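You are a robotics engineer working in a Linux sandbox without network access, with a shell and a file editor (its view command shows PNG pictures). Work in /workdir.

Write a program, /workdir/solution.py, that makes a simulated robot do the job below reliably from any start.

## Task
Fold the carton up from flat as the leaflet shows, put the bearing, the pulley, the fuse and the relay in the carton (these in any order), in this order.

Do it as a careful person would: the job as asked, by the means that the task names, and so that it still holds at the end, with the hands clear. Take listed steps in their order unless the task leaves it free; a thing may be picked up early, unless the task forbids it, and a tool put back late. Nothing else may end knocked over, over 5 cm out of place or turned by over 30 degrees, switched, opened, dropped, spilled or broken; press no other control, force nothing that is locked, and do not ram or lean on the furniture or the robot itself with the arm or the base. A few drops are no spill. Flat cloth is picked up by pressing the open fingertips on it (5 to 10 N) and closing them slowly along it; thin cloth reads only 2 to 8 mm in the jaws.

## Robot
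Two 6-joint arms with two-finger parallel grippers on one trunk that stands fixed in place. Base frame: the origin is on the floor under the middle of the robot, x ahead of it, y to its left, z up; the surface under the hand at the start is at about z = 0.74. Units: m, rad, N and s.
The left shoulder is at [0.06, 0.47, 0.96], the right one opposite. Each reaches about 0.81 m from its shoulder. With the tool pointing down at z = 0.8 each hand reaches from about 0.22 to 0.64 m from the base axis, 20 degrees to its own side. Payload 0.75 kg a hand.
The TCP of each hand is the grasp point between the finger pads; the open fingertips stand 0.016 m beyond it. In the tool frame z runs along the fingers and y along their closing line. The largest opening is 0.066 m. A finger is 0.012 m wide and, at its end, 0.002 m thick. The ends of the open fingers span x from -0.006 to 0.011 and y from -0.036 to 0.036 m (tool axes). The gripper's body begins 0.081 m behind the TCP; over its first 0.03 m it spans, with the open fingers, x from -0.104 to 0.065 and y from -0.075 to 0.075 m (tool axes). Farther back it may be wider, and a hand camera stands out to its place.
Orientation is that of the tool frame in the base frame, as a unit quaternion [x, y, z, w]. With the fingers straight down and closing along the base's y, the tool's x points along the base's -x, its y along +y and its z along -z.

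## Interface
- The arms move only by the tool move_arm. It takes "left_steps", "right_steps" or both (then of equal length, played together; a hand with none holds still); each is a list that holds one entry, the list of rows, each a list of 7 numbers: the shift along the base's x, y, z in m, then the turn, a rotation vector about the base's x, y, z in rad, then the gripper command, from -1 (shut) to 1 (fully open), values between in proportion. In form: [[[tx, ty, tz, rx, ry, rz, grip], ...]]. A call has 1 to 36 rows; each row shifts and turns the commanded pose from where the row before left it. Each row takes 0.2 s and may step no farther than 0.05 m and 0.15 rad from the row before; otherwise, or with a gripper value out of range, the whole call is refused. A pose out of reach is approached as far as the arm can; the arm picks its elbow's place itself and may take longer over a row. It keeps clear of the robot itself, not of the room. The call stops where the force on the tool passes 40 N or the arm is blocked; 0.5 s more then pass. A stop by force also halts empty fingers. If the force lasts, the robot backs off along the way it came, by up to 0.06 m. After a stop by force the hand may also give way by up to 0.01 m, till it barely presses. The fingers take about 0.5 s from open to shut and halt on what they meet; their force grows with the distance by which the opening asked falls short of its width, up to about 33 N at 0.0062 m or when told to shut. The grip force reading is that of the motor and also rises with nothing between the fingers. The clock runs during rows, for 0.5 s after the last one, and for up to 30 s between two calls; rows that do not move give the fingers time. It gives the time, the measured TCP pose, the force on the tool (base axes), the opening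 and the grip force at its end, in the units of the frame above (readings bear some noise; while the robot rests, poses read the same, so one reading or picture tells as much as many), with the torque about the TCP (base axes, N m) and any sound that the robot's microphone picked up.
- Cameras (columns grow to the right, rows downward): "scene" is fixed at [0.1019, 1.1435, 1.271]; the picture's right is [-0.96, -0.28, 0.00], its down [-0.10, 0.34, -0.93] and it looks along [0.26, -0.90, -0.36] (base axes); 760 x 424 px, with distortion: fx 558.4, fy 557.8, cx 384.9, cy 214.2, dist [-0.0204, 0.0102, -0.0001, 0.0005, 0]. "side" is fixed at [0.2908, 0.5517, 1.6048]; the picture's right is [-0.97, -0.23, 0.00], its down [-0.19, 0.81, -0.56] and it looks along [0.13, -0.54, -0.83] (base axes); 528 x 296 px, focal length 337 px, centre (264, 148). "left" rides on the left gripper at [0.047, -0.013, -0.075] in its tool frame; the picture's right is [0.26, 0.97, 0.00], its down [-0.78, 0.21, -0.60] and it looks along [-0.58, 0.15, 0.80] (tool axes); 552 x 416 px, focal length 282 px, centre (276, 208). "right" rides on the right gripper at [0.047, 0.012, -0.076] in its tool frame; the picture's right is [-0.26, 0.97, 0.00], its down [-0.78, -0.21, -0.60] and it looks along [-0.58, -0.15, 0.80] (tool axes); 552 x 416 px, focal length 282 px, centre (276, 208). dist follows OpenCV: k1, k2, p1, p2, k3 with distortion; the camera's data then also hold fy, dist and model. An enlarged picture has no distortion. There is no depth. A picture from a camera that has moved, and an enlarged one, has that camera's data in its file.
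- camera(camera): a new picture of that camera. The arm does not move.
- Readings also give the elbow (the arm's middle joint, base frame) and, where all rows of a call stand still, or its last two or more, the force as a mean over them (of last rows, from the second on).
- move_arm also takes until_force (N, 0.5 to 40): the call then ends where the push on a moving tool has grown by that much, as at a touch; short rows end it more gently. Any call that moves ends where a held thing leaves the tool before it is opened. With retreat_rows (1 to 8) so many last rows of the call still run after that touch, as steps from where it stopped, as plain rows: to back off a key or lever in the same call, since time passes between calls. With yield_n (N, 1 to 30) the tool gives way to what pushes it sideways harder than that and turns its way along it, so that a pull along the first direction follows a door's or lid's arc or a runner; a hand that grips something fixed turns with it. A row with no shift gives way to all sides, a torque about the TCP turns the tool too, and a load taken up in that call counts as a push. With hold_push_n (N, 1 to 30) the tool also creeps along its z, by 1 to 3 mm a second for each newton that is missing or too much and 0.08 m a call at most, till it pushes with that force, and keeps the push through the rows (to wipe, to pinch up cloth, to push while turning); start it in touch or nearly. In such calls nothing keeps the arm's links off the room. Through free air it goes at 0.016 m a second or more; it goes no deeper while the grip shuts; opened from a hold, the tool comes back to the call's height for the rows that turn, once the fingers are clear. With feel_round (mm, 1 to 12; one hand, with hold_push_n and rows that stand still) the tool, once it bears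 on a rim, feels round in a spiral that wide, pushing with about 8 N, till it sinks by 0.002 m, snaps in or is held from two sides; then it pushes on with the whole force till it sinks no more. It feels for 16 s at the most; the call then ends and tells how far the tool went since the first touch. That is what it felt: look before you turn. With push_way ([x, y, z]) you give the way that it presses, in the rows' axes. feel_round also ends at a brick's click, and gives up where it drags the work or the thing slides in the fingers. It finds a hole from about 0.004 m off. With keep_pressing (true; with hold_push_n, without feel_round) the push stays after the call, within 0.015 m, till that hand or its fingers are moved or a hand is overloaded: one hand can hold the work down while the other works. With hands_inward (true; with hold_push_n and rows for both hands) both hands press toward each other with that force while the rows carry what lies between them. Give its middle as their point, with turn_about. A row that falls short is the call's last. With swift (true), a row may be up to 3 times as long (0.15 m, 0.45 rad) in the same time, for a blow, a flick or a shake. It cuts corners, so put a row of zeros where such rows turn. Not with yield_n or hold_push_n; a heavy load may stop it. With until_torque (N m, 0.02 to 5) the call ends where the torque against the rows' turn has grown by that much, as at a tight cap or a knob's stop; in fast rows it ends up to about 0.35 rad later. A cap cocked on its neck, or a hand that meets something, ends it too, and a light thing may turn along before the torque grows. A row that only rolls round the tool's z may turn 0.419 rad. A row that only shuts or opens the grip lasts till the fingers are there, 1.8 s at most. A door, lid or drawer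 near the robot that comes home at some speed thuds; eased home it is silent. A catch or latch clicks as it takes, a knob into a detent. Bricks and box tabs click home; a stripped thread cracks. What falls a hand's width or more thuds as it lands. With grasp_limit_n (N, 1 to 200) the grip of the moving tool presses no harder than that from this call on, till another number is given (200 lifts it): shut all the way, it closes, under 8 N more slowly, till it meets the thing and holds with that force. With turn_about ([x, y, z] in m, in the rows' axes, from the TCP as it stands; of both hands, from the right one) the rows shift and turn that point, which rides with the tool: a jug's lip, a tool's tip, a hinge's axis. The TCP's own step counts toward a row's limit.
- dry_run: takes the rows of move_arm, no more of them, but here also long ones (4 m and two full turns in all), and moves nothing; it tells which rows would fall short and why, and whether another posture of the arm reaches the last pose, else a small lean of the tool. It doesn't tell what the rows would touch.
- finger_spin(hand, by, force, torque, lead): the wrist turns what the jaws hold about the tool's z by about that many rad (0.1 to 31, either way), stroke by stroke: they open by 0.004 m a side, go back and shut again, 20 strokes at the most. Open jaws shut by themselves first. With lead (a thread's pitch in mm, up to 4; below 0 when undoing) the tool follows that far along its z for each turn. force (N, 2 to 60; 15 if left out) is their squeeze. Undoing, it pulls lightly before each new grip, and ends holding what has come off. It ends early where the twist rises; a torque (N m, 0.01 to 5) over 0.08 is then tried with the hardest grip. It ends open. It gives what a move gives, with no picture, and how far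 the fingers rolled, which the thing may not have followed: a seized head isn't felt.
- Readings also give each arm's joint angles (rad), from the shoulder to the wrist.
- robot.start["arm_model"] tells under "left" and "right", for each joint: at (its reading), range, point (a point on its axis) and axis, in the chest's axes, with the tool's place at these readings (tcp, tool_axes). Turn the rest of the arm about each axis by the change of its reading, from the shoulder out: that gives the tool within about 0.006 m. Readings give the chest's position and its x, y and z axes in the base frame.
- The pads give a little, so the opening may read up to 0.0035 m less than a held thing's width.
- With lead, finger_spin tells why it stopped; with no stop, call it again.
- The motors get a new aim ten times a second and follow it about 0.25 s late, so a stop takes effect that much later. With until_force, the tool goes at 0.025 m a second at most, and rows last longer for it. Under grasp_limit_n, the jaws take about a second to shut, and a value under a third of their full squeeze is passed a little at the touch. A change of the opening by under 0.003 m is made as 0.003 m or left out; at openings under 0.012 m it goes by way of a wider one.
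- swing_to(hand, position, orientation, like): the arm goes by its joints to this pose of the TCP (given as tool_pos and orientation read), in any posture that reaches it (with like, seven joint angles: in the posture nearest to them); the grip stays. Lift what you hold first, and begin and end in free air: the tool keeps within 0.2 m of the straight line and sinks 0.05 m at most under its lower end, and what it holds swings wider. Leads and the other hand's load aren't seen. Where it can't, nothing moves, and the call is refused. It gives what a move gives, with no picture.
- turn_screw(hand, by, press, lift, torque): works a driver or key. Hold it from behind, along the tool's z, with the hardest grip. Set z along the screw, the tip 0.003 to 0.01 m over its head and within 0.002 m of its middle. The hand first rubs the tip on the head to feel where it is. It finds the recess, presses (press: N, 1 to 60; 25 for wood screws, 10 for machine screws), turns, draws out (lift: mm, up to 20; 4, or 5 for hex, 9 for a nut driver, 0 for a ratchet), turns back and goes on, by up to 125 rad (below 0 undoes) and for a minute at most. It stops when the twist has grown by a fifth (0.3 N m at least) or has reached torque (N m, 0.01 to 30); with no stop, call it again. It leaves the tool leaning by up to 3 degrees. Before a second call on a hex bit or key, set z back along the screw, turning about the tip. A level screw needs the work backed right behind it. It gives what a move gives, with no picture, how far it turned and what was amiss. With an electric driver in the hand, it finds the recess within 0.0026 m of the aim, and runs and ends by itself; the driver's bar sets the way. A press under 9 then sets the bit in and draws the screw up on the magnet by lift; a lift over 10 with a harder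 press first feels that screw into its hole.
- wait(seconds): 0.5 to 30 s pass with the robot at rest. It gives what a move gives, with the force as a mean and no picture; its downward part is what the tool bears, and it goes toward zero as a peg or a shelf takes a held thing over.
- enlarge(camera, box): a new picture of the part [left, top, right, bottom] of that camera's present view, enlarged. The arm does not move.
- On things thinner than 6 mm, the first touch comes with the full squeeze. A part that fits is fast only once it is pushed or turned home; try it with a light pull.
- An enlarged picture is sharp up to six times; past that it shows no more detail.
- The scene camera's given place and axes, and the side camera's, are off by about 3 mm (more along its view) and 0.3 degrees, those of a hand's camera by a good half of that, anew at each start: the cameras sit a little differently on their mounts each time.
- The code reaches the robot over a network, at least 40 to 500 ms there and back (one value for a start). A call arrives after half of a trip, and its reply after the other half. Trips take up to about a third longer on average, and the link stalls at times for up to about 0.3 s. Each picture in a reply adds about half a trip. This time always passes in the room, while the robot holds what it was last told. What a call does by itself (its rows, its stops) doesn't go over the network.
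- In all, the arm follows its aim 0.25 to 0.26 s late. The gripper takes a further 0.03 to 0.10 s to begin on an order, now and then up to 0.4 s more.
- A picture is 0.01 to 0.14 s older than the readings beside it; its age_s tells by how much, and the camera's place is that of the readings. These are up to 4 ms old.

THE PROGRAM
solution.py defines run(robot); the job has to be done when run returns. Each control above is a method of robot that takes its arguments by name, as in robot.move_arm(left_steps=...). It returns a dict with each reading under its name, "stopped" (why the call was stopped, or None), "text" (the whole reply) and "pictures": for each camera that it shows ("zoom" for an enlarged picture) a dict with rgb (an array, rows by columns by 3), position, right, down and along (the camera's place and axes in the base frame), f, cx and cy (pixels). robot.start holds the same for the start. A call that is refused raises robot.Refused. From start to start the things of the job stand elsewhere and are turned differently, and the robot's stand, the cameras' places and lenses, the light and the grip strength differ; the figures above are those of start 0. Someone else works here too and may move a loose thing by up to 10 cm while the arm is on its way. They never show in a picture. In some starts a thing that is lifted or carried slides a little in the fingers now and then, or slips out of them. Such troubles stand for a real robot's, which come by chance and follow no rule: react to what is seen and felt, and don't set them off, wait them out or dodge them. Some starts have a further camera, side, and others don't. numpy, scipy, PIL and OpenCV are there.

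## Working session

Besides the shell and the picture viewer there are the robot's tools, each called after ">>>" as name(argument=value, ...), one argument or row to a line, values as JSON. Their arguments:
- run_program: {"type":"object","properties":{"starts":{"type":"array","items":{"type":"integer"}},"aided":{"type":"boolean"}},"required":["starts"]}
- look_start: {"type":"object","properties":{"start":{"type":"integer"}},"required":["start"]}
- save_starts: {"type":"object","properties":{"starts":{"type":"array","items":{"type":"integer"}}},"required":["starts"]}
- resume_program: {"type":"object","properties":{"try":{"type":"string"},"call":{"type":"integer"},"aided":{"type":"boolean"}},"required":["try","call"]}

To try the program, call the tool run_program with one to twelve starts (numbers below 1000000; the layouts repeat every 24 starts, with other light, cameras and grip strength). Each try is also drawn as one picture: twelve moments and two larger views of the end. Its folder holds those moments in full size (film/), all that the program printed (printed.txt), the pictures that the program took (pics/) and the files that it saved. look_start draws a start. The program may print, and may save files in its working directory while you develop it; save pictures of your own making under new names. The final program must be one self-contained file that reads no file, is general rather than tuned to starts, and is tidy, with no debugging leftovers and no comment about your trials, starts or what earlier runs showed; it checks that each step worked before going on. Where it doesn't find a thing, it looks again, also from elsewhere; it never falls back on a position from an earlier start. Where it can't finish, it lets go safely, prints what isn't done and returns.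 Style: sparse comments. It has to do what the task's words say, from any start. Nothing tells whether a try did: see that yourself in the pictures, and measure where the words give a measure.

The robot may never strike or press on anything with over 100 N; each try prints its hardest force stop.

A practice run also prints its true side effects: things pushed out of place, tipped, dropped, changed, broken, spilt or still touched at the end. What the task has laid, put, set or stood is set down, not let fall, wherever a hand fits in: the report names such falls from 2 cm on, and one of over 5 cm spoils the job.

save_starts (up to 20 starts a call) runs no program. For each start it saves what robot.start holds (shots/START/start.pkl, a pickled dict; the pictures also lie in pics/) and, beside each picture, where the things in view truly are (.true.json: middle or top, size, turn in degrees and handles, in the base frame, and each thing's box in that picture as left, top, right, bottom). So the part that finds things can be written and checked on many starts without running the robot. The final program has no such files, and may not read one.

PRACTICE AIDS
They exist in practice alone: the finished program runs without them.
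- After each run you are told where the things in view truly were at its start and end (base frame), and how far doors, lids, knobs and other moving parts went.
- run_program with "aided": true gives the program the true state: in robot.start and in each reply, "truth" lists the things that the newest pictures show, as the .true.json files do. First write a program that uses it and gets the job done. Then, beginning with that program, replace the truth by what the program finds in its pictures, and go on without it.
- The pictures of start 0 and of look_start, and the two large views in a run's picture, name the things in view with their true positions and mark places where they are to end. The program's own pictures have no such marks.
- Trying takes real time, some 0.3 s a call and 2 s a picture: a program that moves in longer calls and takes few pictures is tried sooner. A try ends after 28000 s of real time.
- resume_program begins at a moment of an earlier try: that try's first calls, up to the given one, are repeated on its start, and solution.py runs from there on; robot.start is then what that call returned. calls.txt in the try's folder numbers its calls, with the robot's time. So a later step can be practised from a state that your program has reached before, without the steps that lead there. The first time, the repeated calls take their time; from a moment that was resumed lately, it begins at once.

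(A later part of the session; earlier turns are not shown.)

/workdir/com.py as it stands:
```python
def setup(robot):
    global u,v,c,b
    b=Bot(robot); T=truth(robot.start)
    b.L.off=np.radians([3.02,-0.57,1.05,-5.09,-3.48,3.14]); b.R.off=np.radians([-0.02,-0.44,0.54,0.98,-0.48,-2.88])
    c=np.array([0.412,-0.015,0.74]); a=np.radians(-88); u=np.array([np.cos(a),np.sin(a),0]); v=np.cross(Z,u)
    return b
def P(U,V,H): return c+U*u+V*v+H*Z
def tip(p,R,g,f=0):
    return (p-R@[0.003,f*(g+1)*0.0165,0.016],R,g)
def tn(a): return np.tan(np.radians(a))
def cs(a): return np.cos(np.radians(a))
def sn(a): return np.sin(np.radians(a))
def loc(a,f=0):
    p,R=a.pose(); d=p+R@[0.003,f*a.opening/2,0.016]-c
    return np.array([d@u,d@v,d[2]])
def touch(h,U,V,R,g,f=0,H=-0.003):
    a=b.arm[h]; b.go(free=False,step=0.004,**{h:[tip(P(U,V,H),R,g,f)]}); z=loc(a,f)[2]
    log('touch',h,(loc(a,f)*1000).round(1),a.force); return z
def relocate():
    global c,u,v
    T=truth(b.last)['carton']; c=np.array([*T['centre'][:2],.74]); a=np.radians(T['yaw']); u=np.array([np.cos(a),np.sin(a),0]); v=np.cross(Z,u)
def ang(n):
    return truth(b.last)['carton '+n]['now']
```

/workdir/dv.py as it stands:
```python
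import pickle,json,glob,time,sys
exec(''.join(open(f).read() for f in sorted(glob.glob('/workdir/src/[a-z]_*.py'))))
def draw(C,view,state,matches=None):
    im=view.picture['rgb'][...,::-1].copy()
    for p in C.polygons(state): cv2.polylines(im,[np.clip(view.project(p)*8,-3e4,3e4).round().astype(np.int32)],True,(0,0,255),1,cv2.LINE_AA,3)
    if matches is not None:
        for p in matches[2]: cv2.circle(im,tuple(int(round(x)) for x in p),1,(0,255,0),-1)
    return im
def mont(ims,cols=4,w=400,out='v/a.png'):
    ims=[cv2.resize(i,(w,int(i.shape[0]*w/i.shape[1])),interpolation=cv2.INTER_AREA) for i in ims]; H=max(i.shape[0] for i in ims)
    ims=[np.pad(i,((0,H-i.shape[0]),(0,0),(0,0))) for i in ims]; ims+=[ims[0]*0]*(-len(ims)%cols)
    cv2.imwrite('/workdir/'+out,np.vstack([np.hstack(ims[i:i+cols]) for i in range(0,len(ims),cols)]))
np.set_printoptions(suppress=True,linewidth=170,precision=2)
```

View /workdir/v/a.png

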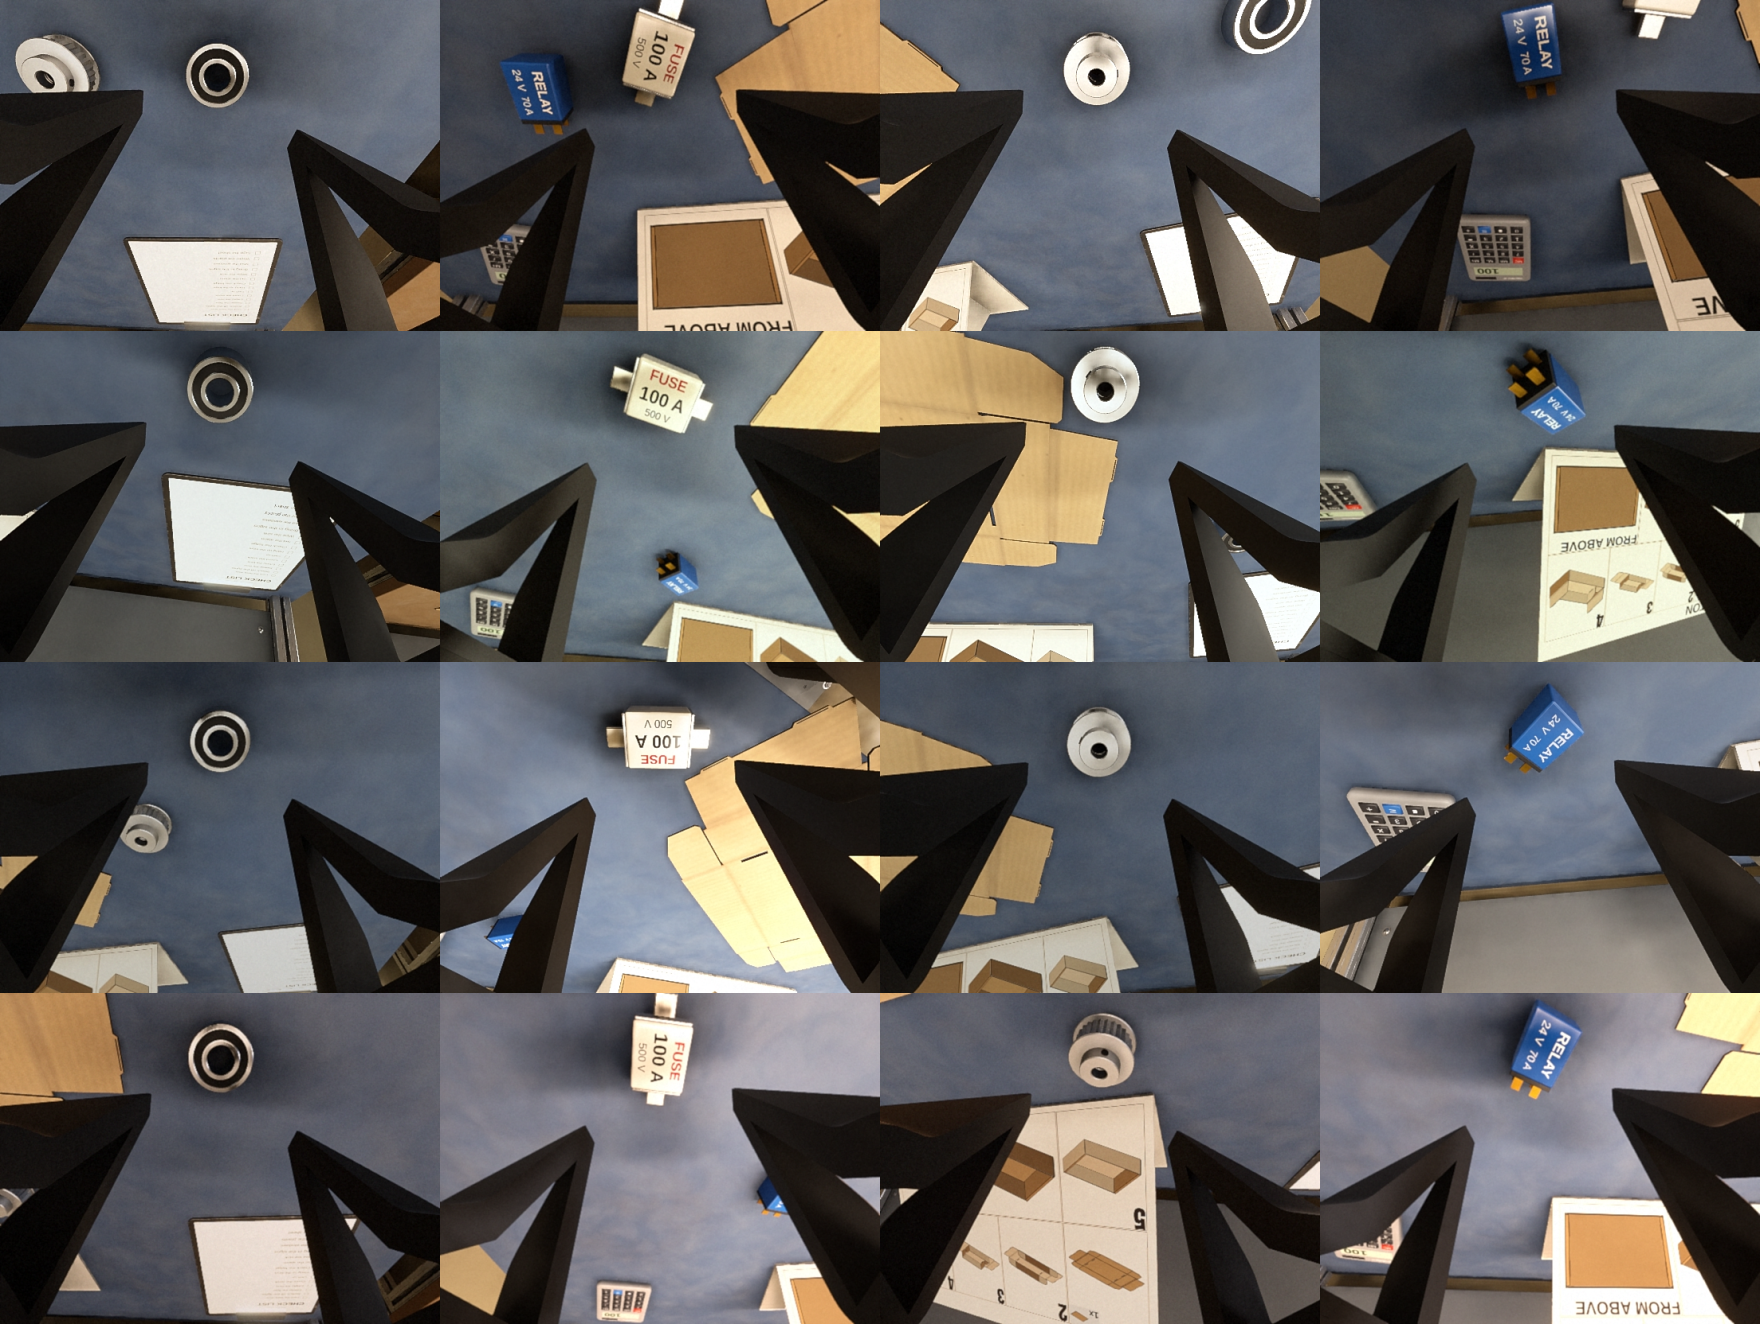

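View /workdir/v/b.png

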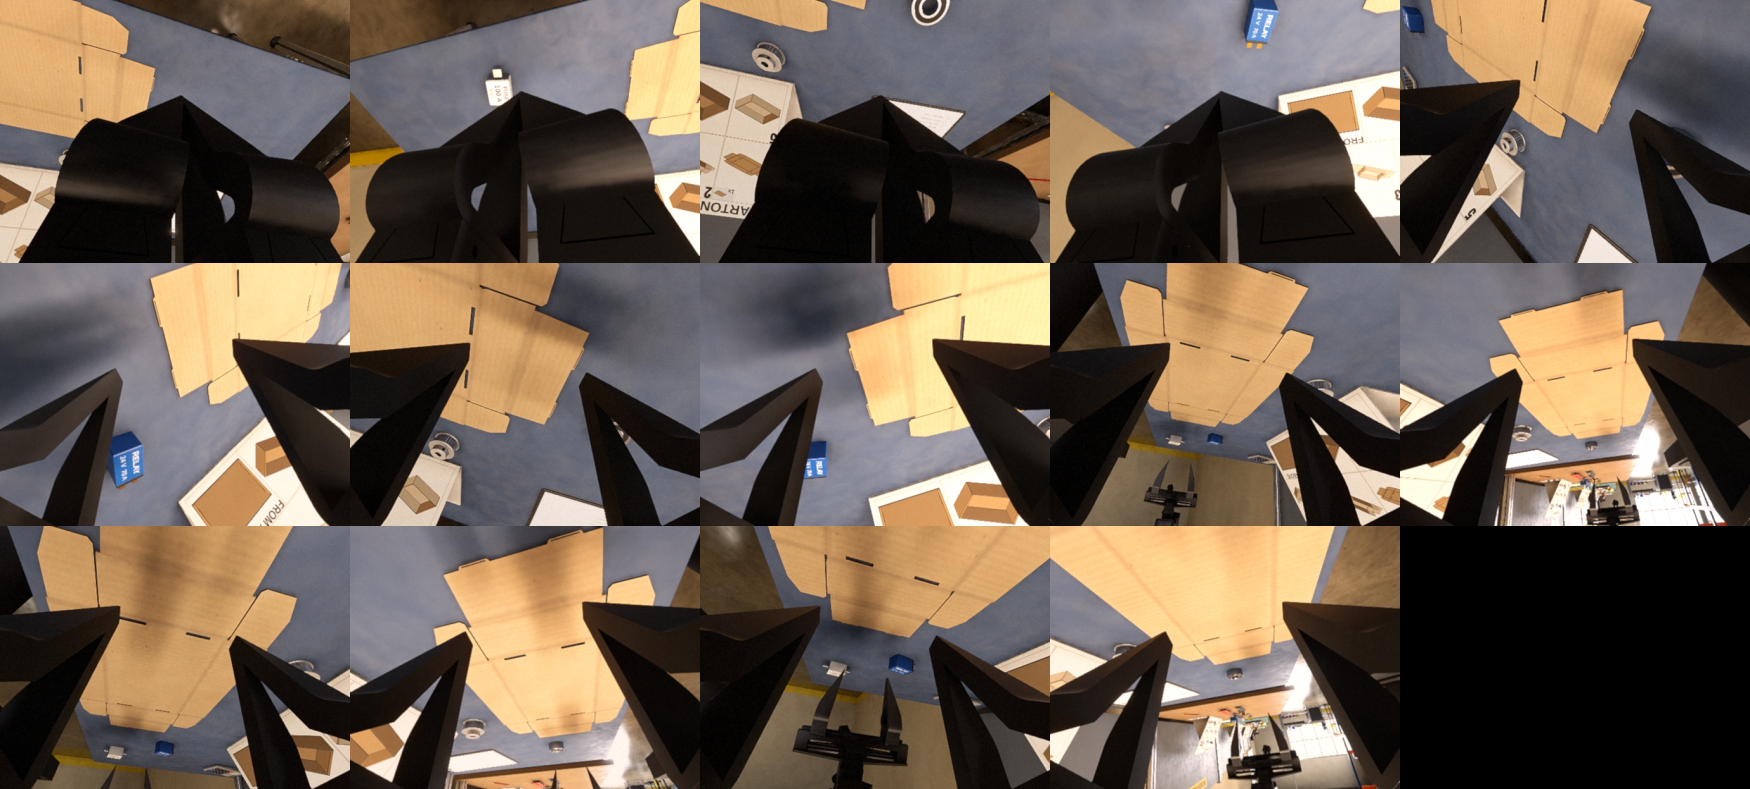

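```bash
cd /workdir && ls && wc -l src/*.py p5.py lib1.py com.py dev0.py x1.py dv.py
```

```text
am4.py
com.py
dev0.py
dv.py
fit0.py
kin0.py
lg.sh
lib1.py
mont.py
old
p5.py
pics
rect.py
runs
s1.py
s2.py
shots
solution.py
src
start0
v
x1.py
  171 src/a_base.py
  217 src/b_vision.py
  139 src/c_robot.py
  156 p5.py
  118 lib1.py
   23 com.py
   23 dev0.py
   33 x1.py
   13 dv.py
  893 total
```

```bash
cd /workdir && cat src/a_base.py src/c_robot.py
```

```text
"""Folds a roll-end tray carton from its flat blank and puts four parts in it."""
import itertools
import re

import cv2
import numpy as np
from scipy.ndimage import map_coordinates
from scipy.optimize import least_squares
from scipy.spatial.transform import Rotation

X, Y, Z = np.eye(3)
NONE = np.zeros(3)
TABLE = 0.74
OPEN = 0.066


class Setback(Exception):
    """A step did not go as planned."""


def sin(degrees):
    return np.sin(np.radians(degrees))


def cos(degrees):
    return np.cos(np.radians(degrees))


def tan(degrees):
    return np.tan(np.radians(degrees))


def norm(vector):
    return float(np.linalg.norm(vector))


def unit(vector):
    return np.asarray(vector, float) / max(norm(vector), 1e-9)


def turn(vector):
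    return Rotation.from_rotvec(vector).as_matrix()


def turn_of(matrix):
    return Rotation.from_matrix(matrix).as_rotvec()


def tool_axes(along, closing):
    z = unit(along)
    y = unit(closing - (closing @ z) * z)
    return np.column_stack([np.cross(y, z), y, z])


def fingertip(axes, width, finger):
    """From the TCP to the end of the finger on the side of the vector `finger`, or to the middle."""
    side = 0 if finger is None else np.sign(axes[:, 1] @ finger)
    return axes @ [0.003, side * width / 2, 0.016]


def tip_at(point, axes, width, finger=None):
    return point - fingertip(axes, width, finger), axes, width


STAY = (None, None, None)


class Arm:
    """Kinematics of one arm, and commands that allow for its soft, sticky joints."""

    JOINTS = [0, 1, 3, 4, 5, 6]
    STICTION = np.array([0.0027, 0.013, 0.006, 0.004, 0.004, 0.004])
    STIFFNESS = np.array([90, 250, 270, 60, 90, 10.0])
    SAG = np.array([0, 2.0, 1.6, 2.5, 6, 0]) / 1000
    MOST_LOAD = np.array([0.05, 0.012, 0.012, 0.02, 0.02, 0.02])

    def __init__(self, start, name):
        model = start["arm_model"][name]
        chest, origin = np.array(start["chest axes"]).T, np.array(start["chest position"])
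        self.name, self.side = name, 1 if name == "right" else -1
        self.home = np.array(model["at"])[self.JOINTS]
        self.limits = np.array(model["range"])[self.JOINTS]
        self.points = np.array(model["point"])[self.JOINTS] @ chest.T + origin
        self.axes = np.array([unit(chest @ model["axis"][j]) for j in self.JOINTS])
        self.tcp = chest @ model["tcp"] + origin
        self.tool = Rotation.from_matrix(chest @ np.array(model["tool_axes"]).T).as_matrix()
        self.offset, self.mount = np.zeros(6), np.zeros(6)
        self.bias, self.load, self.heading = np.zeros(6), np.zeros(6), np.zeros(6)
        self.push = NONE
        self.read(start)
        self.aim, self.width = self.q.copy(), OPEN
        self.command = self.forward(self.q - self.sag(self.q))[:2]

    def read(self, reply):
        position = np.array(reply[self.name + "_tool_pos"])
        axes = Rotation.from_quat(reply[self.name + "_orientation"]).as_matrix()
        self.reading = position, axes
        self.opening = reply[self.name + "_opening"]
        self.force = np.array(reply[self.name + "_ft_force"])
        # The pose reads finer than the joint angles do.
        q = np.array(reply[self.name + "_joint angles"])[self.JOINTS]
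        p, r, jacobian, _ = self.forward(q)
        weight = np.repeat([1e4, 1e3], 3)
        a, miss = jacobian * weight[:, None], np.r_[position - p, turn_of(axes @ r.T)] * weight
        self.q = q + np.linalg.solve(a.T @ a + np.eye(6) / 0.002 ** 2, a.T @ miss)

    def forward(self, q):
        r, t, axes, points = np.eye(3), NONE, [], []
        for axis, point, step in zip(self.axes, self.points, turn(self.axes * (q - self.home)[:, None])):
            axes.append(r @ axis)
            points.append(r @ point + t)
            r, t = r @ step, t + r @ (point - step @ point)
        p, axes, points = r @ self.tcp + t, np.array(axes), np.array(points)
        return p, r @ self.tool, np.vstack([np.cross(axes, p - points).T, axes.T]), points

    def inverse(self, position, axes, q):
        weight = np.repeat([1, 0.2], 3)
        for _ in range(60):
            p, r, jacobian, _ = self.forward(q + self.offset)
            a, miss = jacobian * weight[:, None], np.r_[position - p, turn_of(axes @ r.T)] * weight
            if norm(miss) < 1e-4:
                break
            step = np.linalg.solve(a.T @ a + 1e-4 * np.eye(6), a.T @ miss)
            q = np.clip(q + step / max(1, abs(step).max() / 0.3), *self.limits.T)
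        if norm(miss) > 1e-3:
            raise Setback(f"the {self.name} hand does not reach {np.round(position, 2)}")
        return q

    def sag(self, q):
        p, r, jacobian, points = self.forward(q)
        torque = np.zeros(6)
        for mass, centre, n in (0.8, points[1:3].mean(0), 2), (0.9, points[3], 3), (0.9, p - 0.11 * r[:, 2], 6):
            torque[:n] += np.sum(jacobian[3:].T[:n] * np.cross(centre - points[:n], -9.81 * mass * Z), 1)
        return torque * self.SAG

    def pose(self):
        return self.forward(self.q + self.offset)[:2]

    def target(self):
        return self.forward(self.aim + self.offset)[:2]

    def tip(self, finger=None):
        position, axes = self.pose()
        return position + fingertip(axes, self.opening, finger)

    def stretch(self, position, axes):
        """Distance from the shoulder to the wrist at this pose of the tool."""
        return norm(position - 0.2 * axes[:, 2] - self.points[1])

    def plan(self, way, step, swing):
        """Joint angles and openings along straight lines through (position, axes, width); None keeps one."""
        (p, r), q, width, stations = self.target(), self.aim, self.width, []
        for position, axes, wanted in way:
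            position, axes = p if position is None else position, r if axes is None else axes
            width, twist = width if wanted is None else wanted, turn_of(axes @ r.T)
            n = max(1, int(np.ceil(max(norm(position - p) / step, norm(twist) / swing) - 1e-6)))
            for t in np.arange(1, n + 1) / n:
                q = self.inverse(p + t * (position - p), turn(t * twist) @ r, q)
                stations.append((q, width))
            p, r = position, axes
        return stations

    def commands(self, stations):
        """The poses to ask for so that the arm comes to the stations and pushes with self.push there."""
        last, poses = self.aim.copy(), []
        for q, _ in stations:
            moved = abs(q - last) > 0.0015
            self.heading[moved], last[moved] = np.sign(q - last)[moved], q[moved]
            lead = self.STICTION * self.heading + self.forward(q)[2][:3].T @ self.push / self.STIFFNESS
            poses.append(self.forward(q + lead + self.bias + self.load - self.sag(q))[:2])
        return poses


def sidewise(arm, u, lean, tilt=0):
    """Fingers down and closing across the carton; the hand leans out to its own end, and by tilt away from the robot."""
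    v = np.cross(Z, u)
    return tool_axes(-Z - arm.side * tan(lean) * u - tan(tilt) / cos(lean) * v, -arm.side * v)


def endwise(arm, u, lean, tilt=0):
    """As sidewise, but closing along the carton."""
    return tool_axes(-Z - arm.side * tan(lean) * u - tan(tilt) * np.cross(Z, u), -u)


def aimed_at(point, axes, distance, width=OPEN):
    """The pose from which the hand's camera sees the point clear of the fingers."""
    return point - axes @ (distance * unit([-0.22, 0, 0.97]) + [0.047, 0, -0.075]), axes, width


class Rig:
    """Both arms and their cameras."""

    def __init__(self, robot):
        self.robot = robot
        self.left, self.right = self.arms = Arm(robot.start, "left"), Arm(robot.start, "right")
        self.clicks = 0

    def other(self, arm):
        return self.left if arm is self.right else self.right

    def take(self, reply):
        for arm in self.arms:
            arm.read(reply)
        self.clicks += sum(line.count("click") for line in reply["text"].split("\n") if line.startswith("heard"))
        return reply

    def view(self, arm):
        return View(self.robot.camera(camera=arm.name)["pictures"][arm.name], arm)

    def move(self, ways, step=0.035, swing=0.12, free=False, carrying=False, **options):
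        """Moves each arm of `ways` along its way. In free air the arms learn how far they miss."""
        before = {arm: arm.q.copy() for arm in ways}
        plans = {arm: arm.plan(way, step, swing) for arm, way in ways.items()}
        length = max(map(len, plans.values()))
        plans = {arm: plan + plan[-1:] * (length - len(plan)) for arm, plan in plans.items()}
        poses = {arm: arm.commands(plan) for arm, plan in plans.items()}
        done = 0
        while done < length:
            done = self.send(plans, poses, done, carrying, options)
        for arm in ways if free else ():
            moved = abs(arm.q - before[arm]) > 0.002
            arm.bias += np.clip(arm.aim - arm.q, -0.012, 0.012) * np.where(moved, 0.5, 0.7)

    def send(self, plans, poses, first, carrying, options):
        """Plays as many stations from `first` on as one call takes; gives the next one to play."""
        rows, stations = {arm: [] for arm in plans}, []
        for index in range(first, len(next(iter(plans.values())))):
            steps = {arm: np.r_[poses[arm][index][0] - arm.command[0], turn_of(poses[arm][index][1] @ arm.command[1].T)]
                     for arm in plans}
            n = int(np.ceil(max(max(norm(s[:3]) / 0.049, norm(s[3:]) / 0.148, 0.1) for s in steps.values())))
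            if len(stations) + n > 36:
                break
            stations += [index] * n
            for arm, step in steps.items():
                arm.command, (arm.aim, arm.width) = poses[arm][index], plans[arm][index]
                rows[arm] += [[*map(float, step / n), float(np.clip(2 * arm.width / OPEN - 1, -1, 1))]] * n
        try:
            reply = self.take(self.robot.move_arm(**{arm.name + "_steps": [rows[arm]] for arm in rows}, **options))
        except self.robot.Refused as refusal:
            raise Setback(f"a move was refused: {refusal}")
        reason = reply["stopped"]
        if not reason:
            return stations[-1] + 1
        row = re.search(r"row (\d+)", reason)
        reached = stations[min(int(row.group(1)), len(stations)) - 1] if row else first
        for arm in self.arms:
            if arm in plans or arm.name in reason:
                arm.command, arm.aim = arm.reading, arm.q.copy()
                arm.width = plans[arm][reached][1] if arm in plans else arm.width
        # Card that brushes both fingers passes for a held thing.
        if "left the tool" in reason and not carrying:
            return reached
        raise Setback(reason.split(";")[0])

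    def settle(self, arm, tolerance=0.0015):
        for _ in range(3):
            if norm(arm.pose()[0] - arm.target()[0]) < tolerance:
                break
            self.move({arm: [STAY]}, free=True)

    def touch_down(self, spots, finger=None):
        """Lowers each arm's fingertip from just above its spot until it stands, and keeps it there."""
        last, moving = {arm: arm.tip(finger)[2] for arm in spots}, dict(spots)
        for depth in np.arange(0, 0.0151, 0.0025):
            self.move({arm: [tip_at(spot - depth * Z, arm.target()[1], arm.width, finger)]
                       for arm, spot in moving.items()}, step=0.005)
            for arm in list(moving):
                height, last[arm] = last[arm], arm.tip(finger)[2]
                lag = arm.pose()[0][2] - arm.target()[0][2]
                if lag > 0.005 or (depth and height - last[arm] < 0.0009):
                    position, axes = arm.target()
                    arm.aim = arm.inverse(position + lag * Z, axes, arm.aim)
                    del moving[arm]
            if not moving:
                return
        raise Setback("a fingertip found nothing to stand on")


class Sighting:
    """Where one hand's camera saw the flat blank, in the camera's own axes."""

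    def __init__(self, carton, view, state, matches):
        (axes, *_), (origin, *_) = carton.frames(state)
        self.view, self.mark = view, matches[1].mean(0)
        self.seen = view.axes.T @ (origin + axes @ self.mark - view.position), view.axes.T @ axes

    def misfit(self, axes, origin):
        view = self.view
        return np.r_[(view.position + view.axes @ self.seen[0] - origin - axes @ self.mark) / 0.001,
                     turn_of(view.axes @ self.seen[1] @ axes.T) / np.radians(0.35)]


def calibrate(arms, carton, sightings):
    """Finds the joints' zero errors, the cameras' seats and the blank's pose that agree with all sightings."""
    spread = np.tile([0.05] * 6 + [0.0015] * 3 + [0.003] * 3, len(arms))

    def errors(guess):
        state = {**carton.state, **dict(zip(carton.POSE, guess[:3] * [0.01, 0.01, 1] + pose))}
        (axes, *_), (origin, *_) = carton.frames(state)
        for arm, values in zip(arms, (guess[3:] * spread).reshape(-1, 12)):
            arm.offset, arm.mount = values[:6], values[6:]
        for s in sightings:
            s.view.place(s.view.arm.offset, s.view.arm.mount)
        return state, np.array([s.misfit(axes, origin) for s in sightings])

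    pose = np.array([carton[key] for key in carton.POSE])
    fit = least_squares(lambda guess: np.r_[errors(guess)[1].ravel(), guess[3:], guess[:3] / 3],
                        np.zeros(3 + len(spread)), loss="soft_l1", f_scale=2, diff_step=None, x_scale=1.0)
    carton.state, misses = errors(fit.x)
    return np.linalg.norm(misses, axis=1)
```

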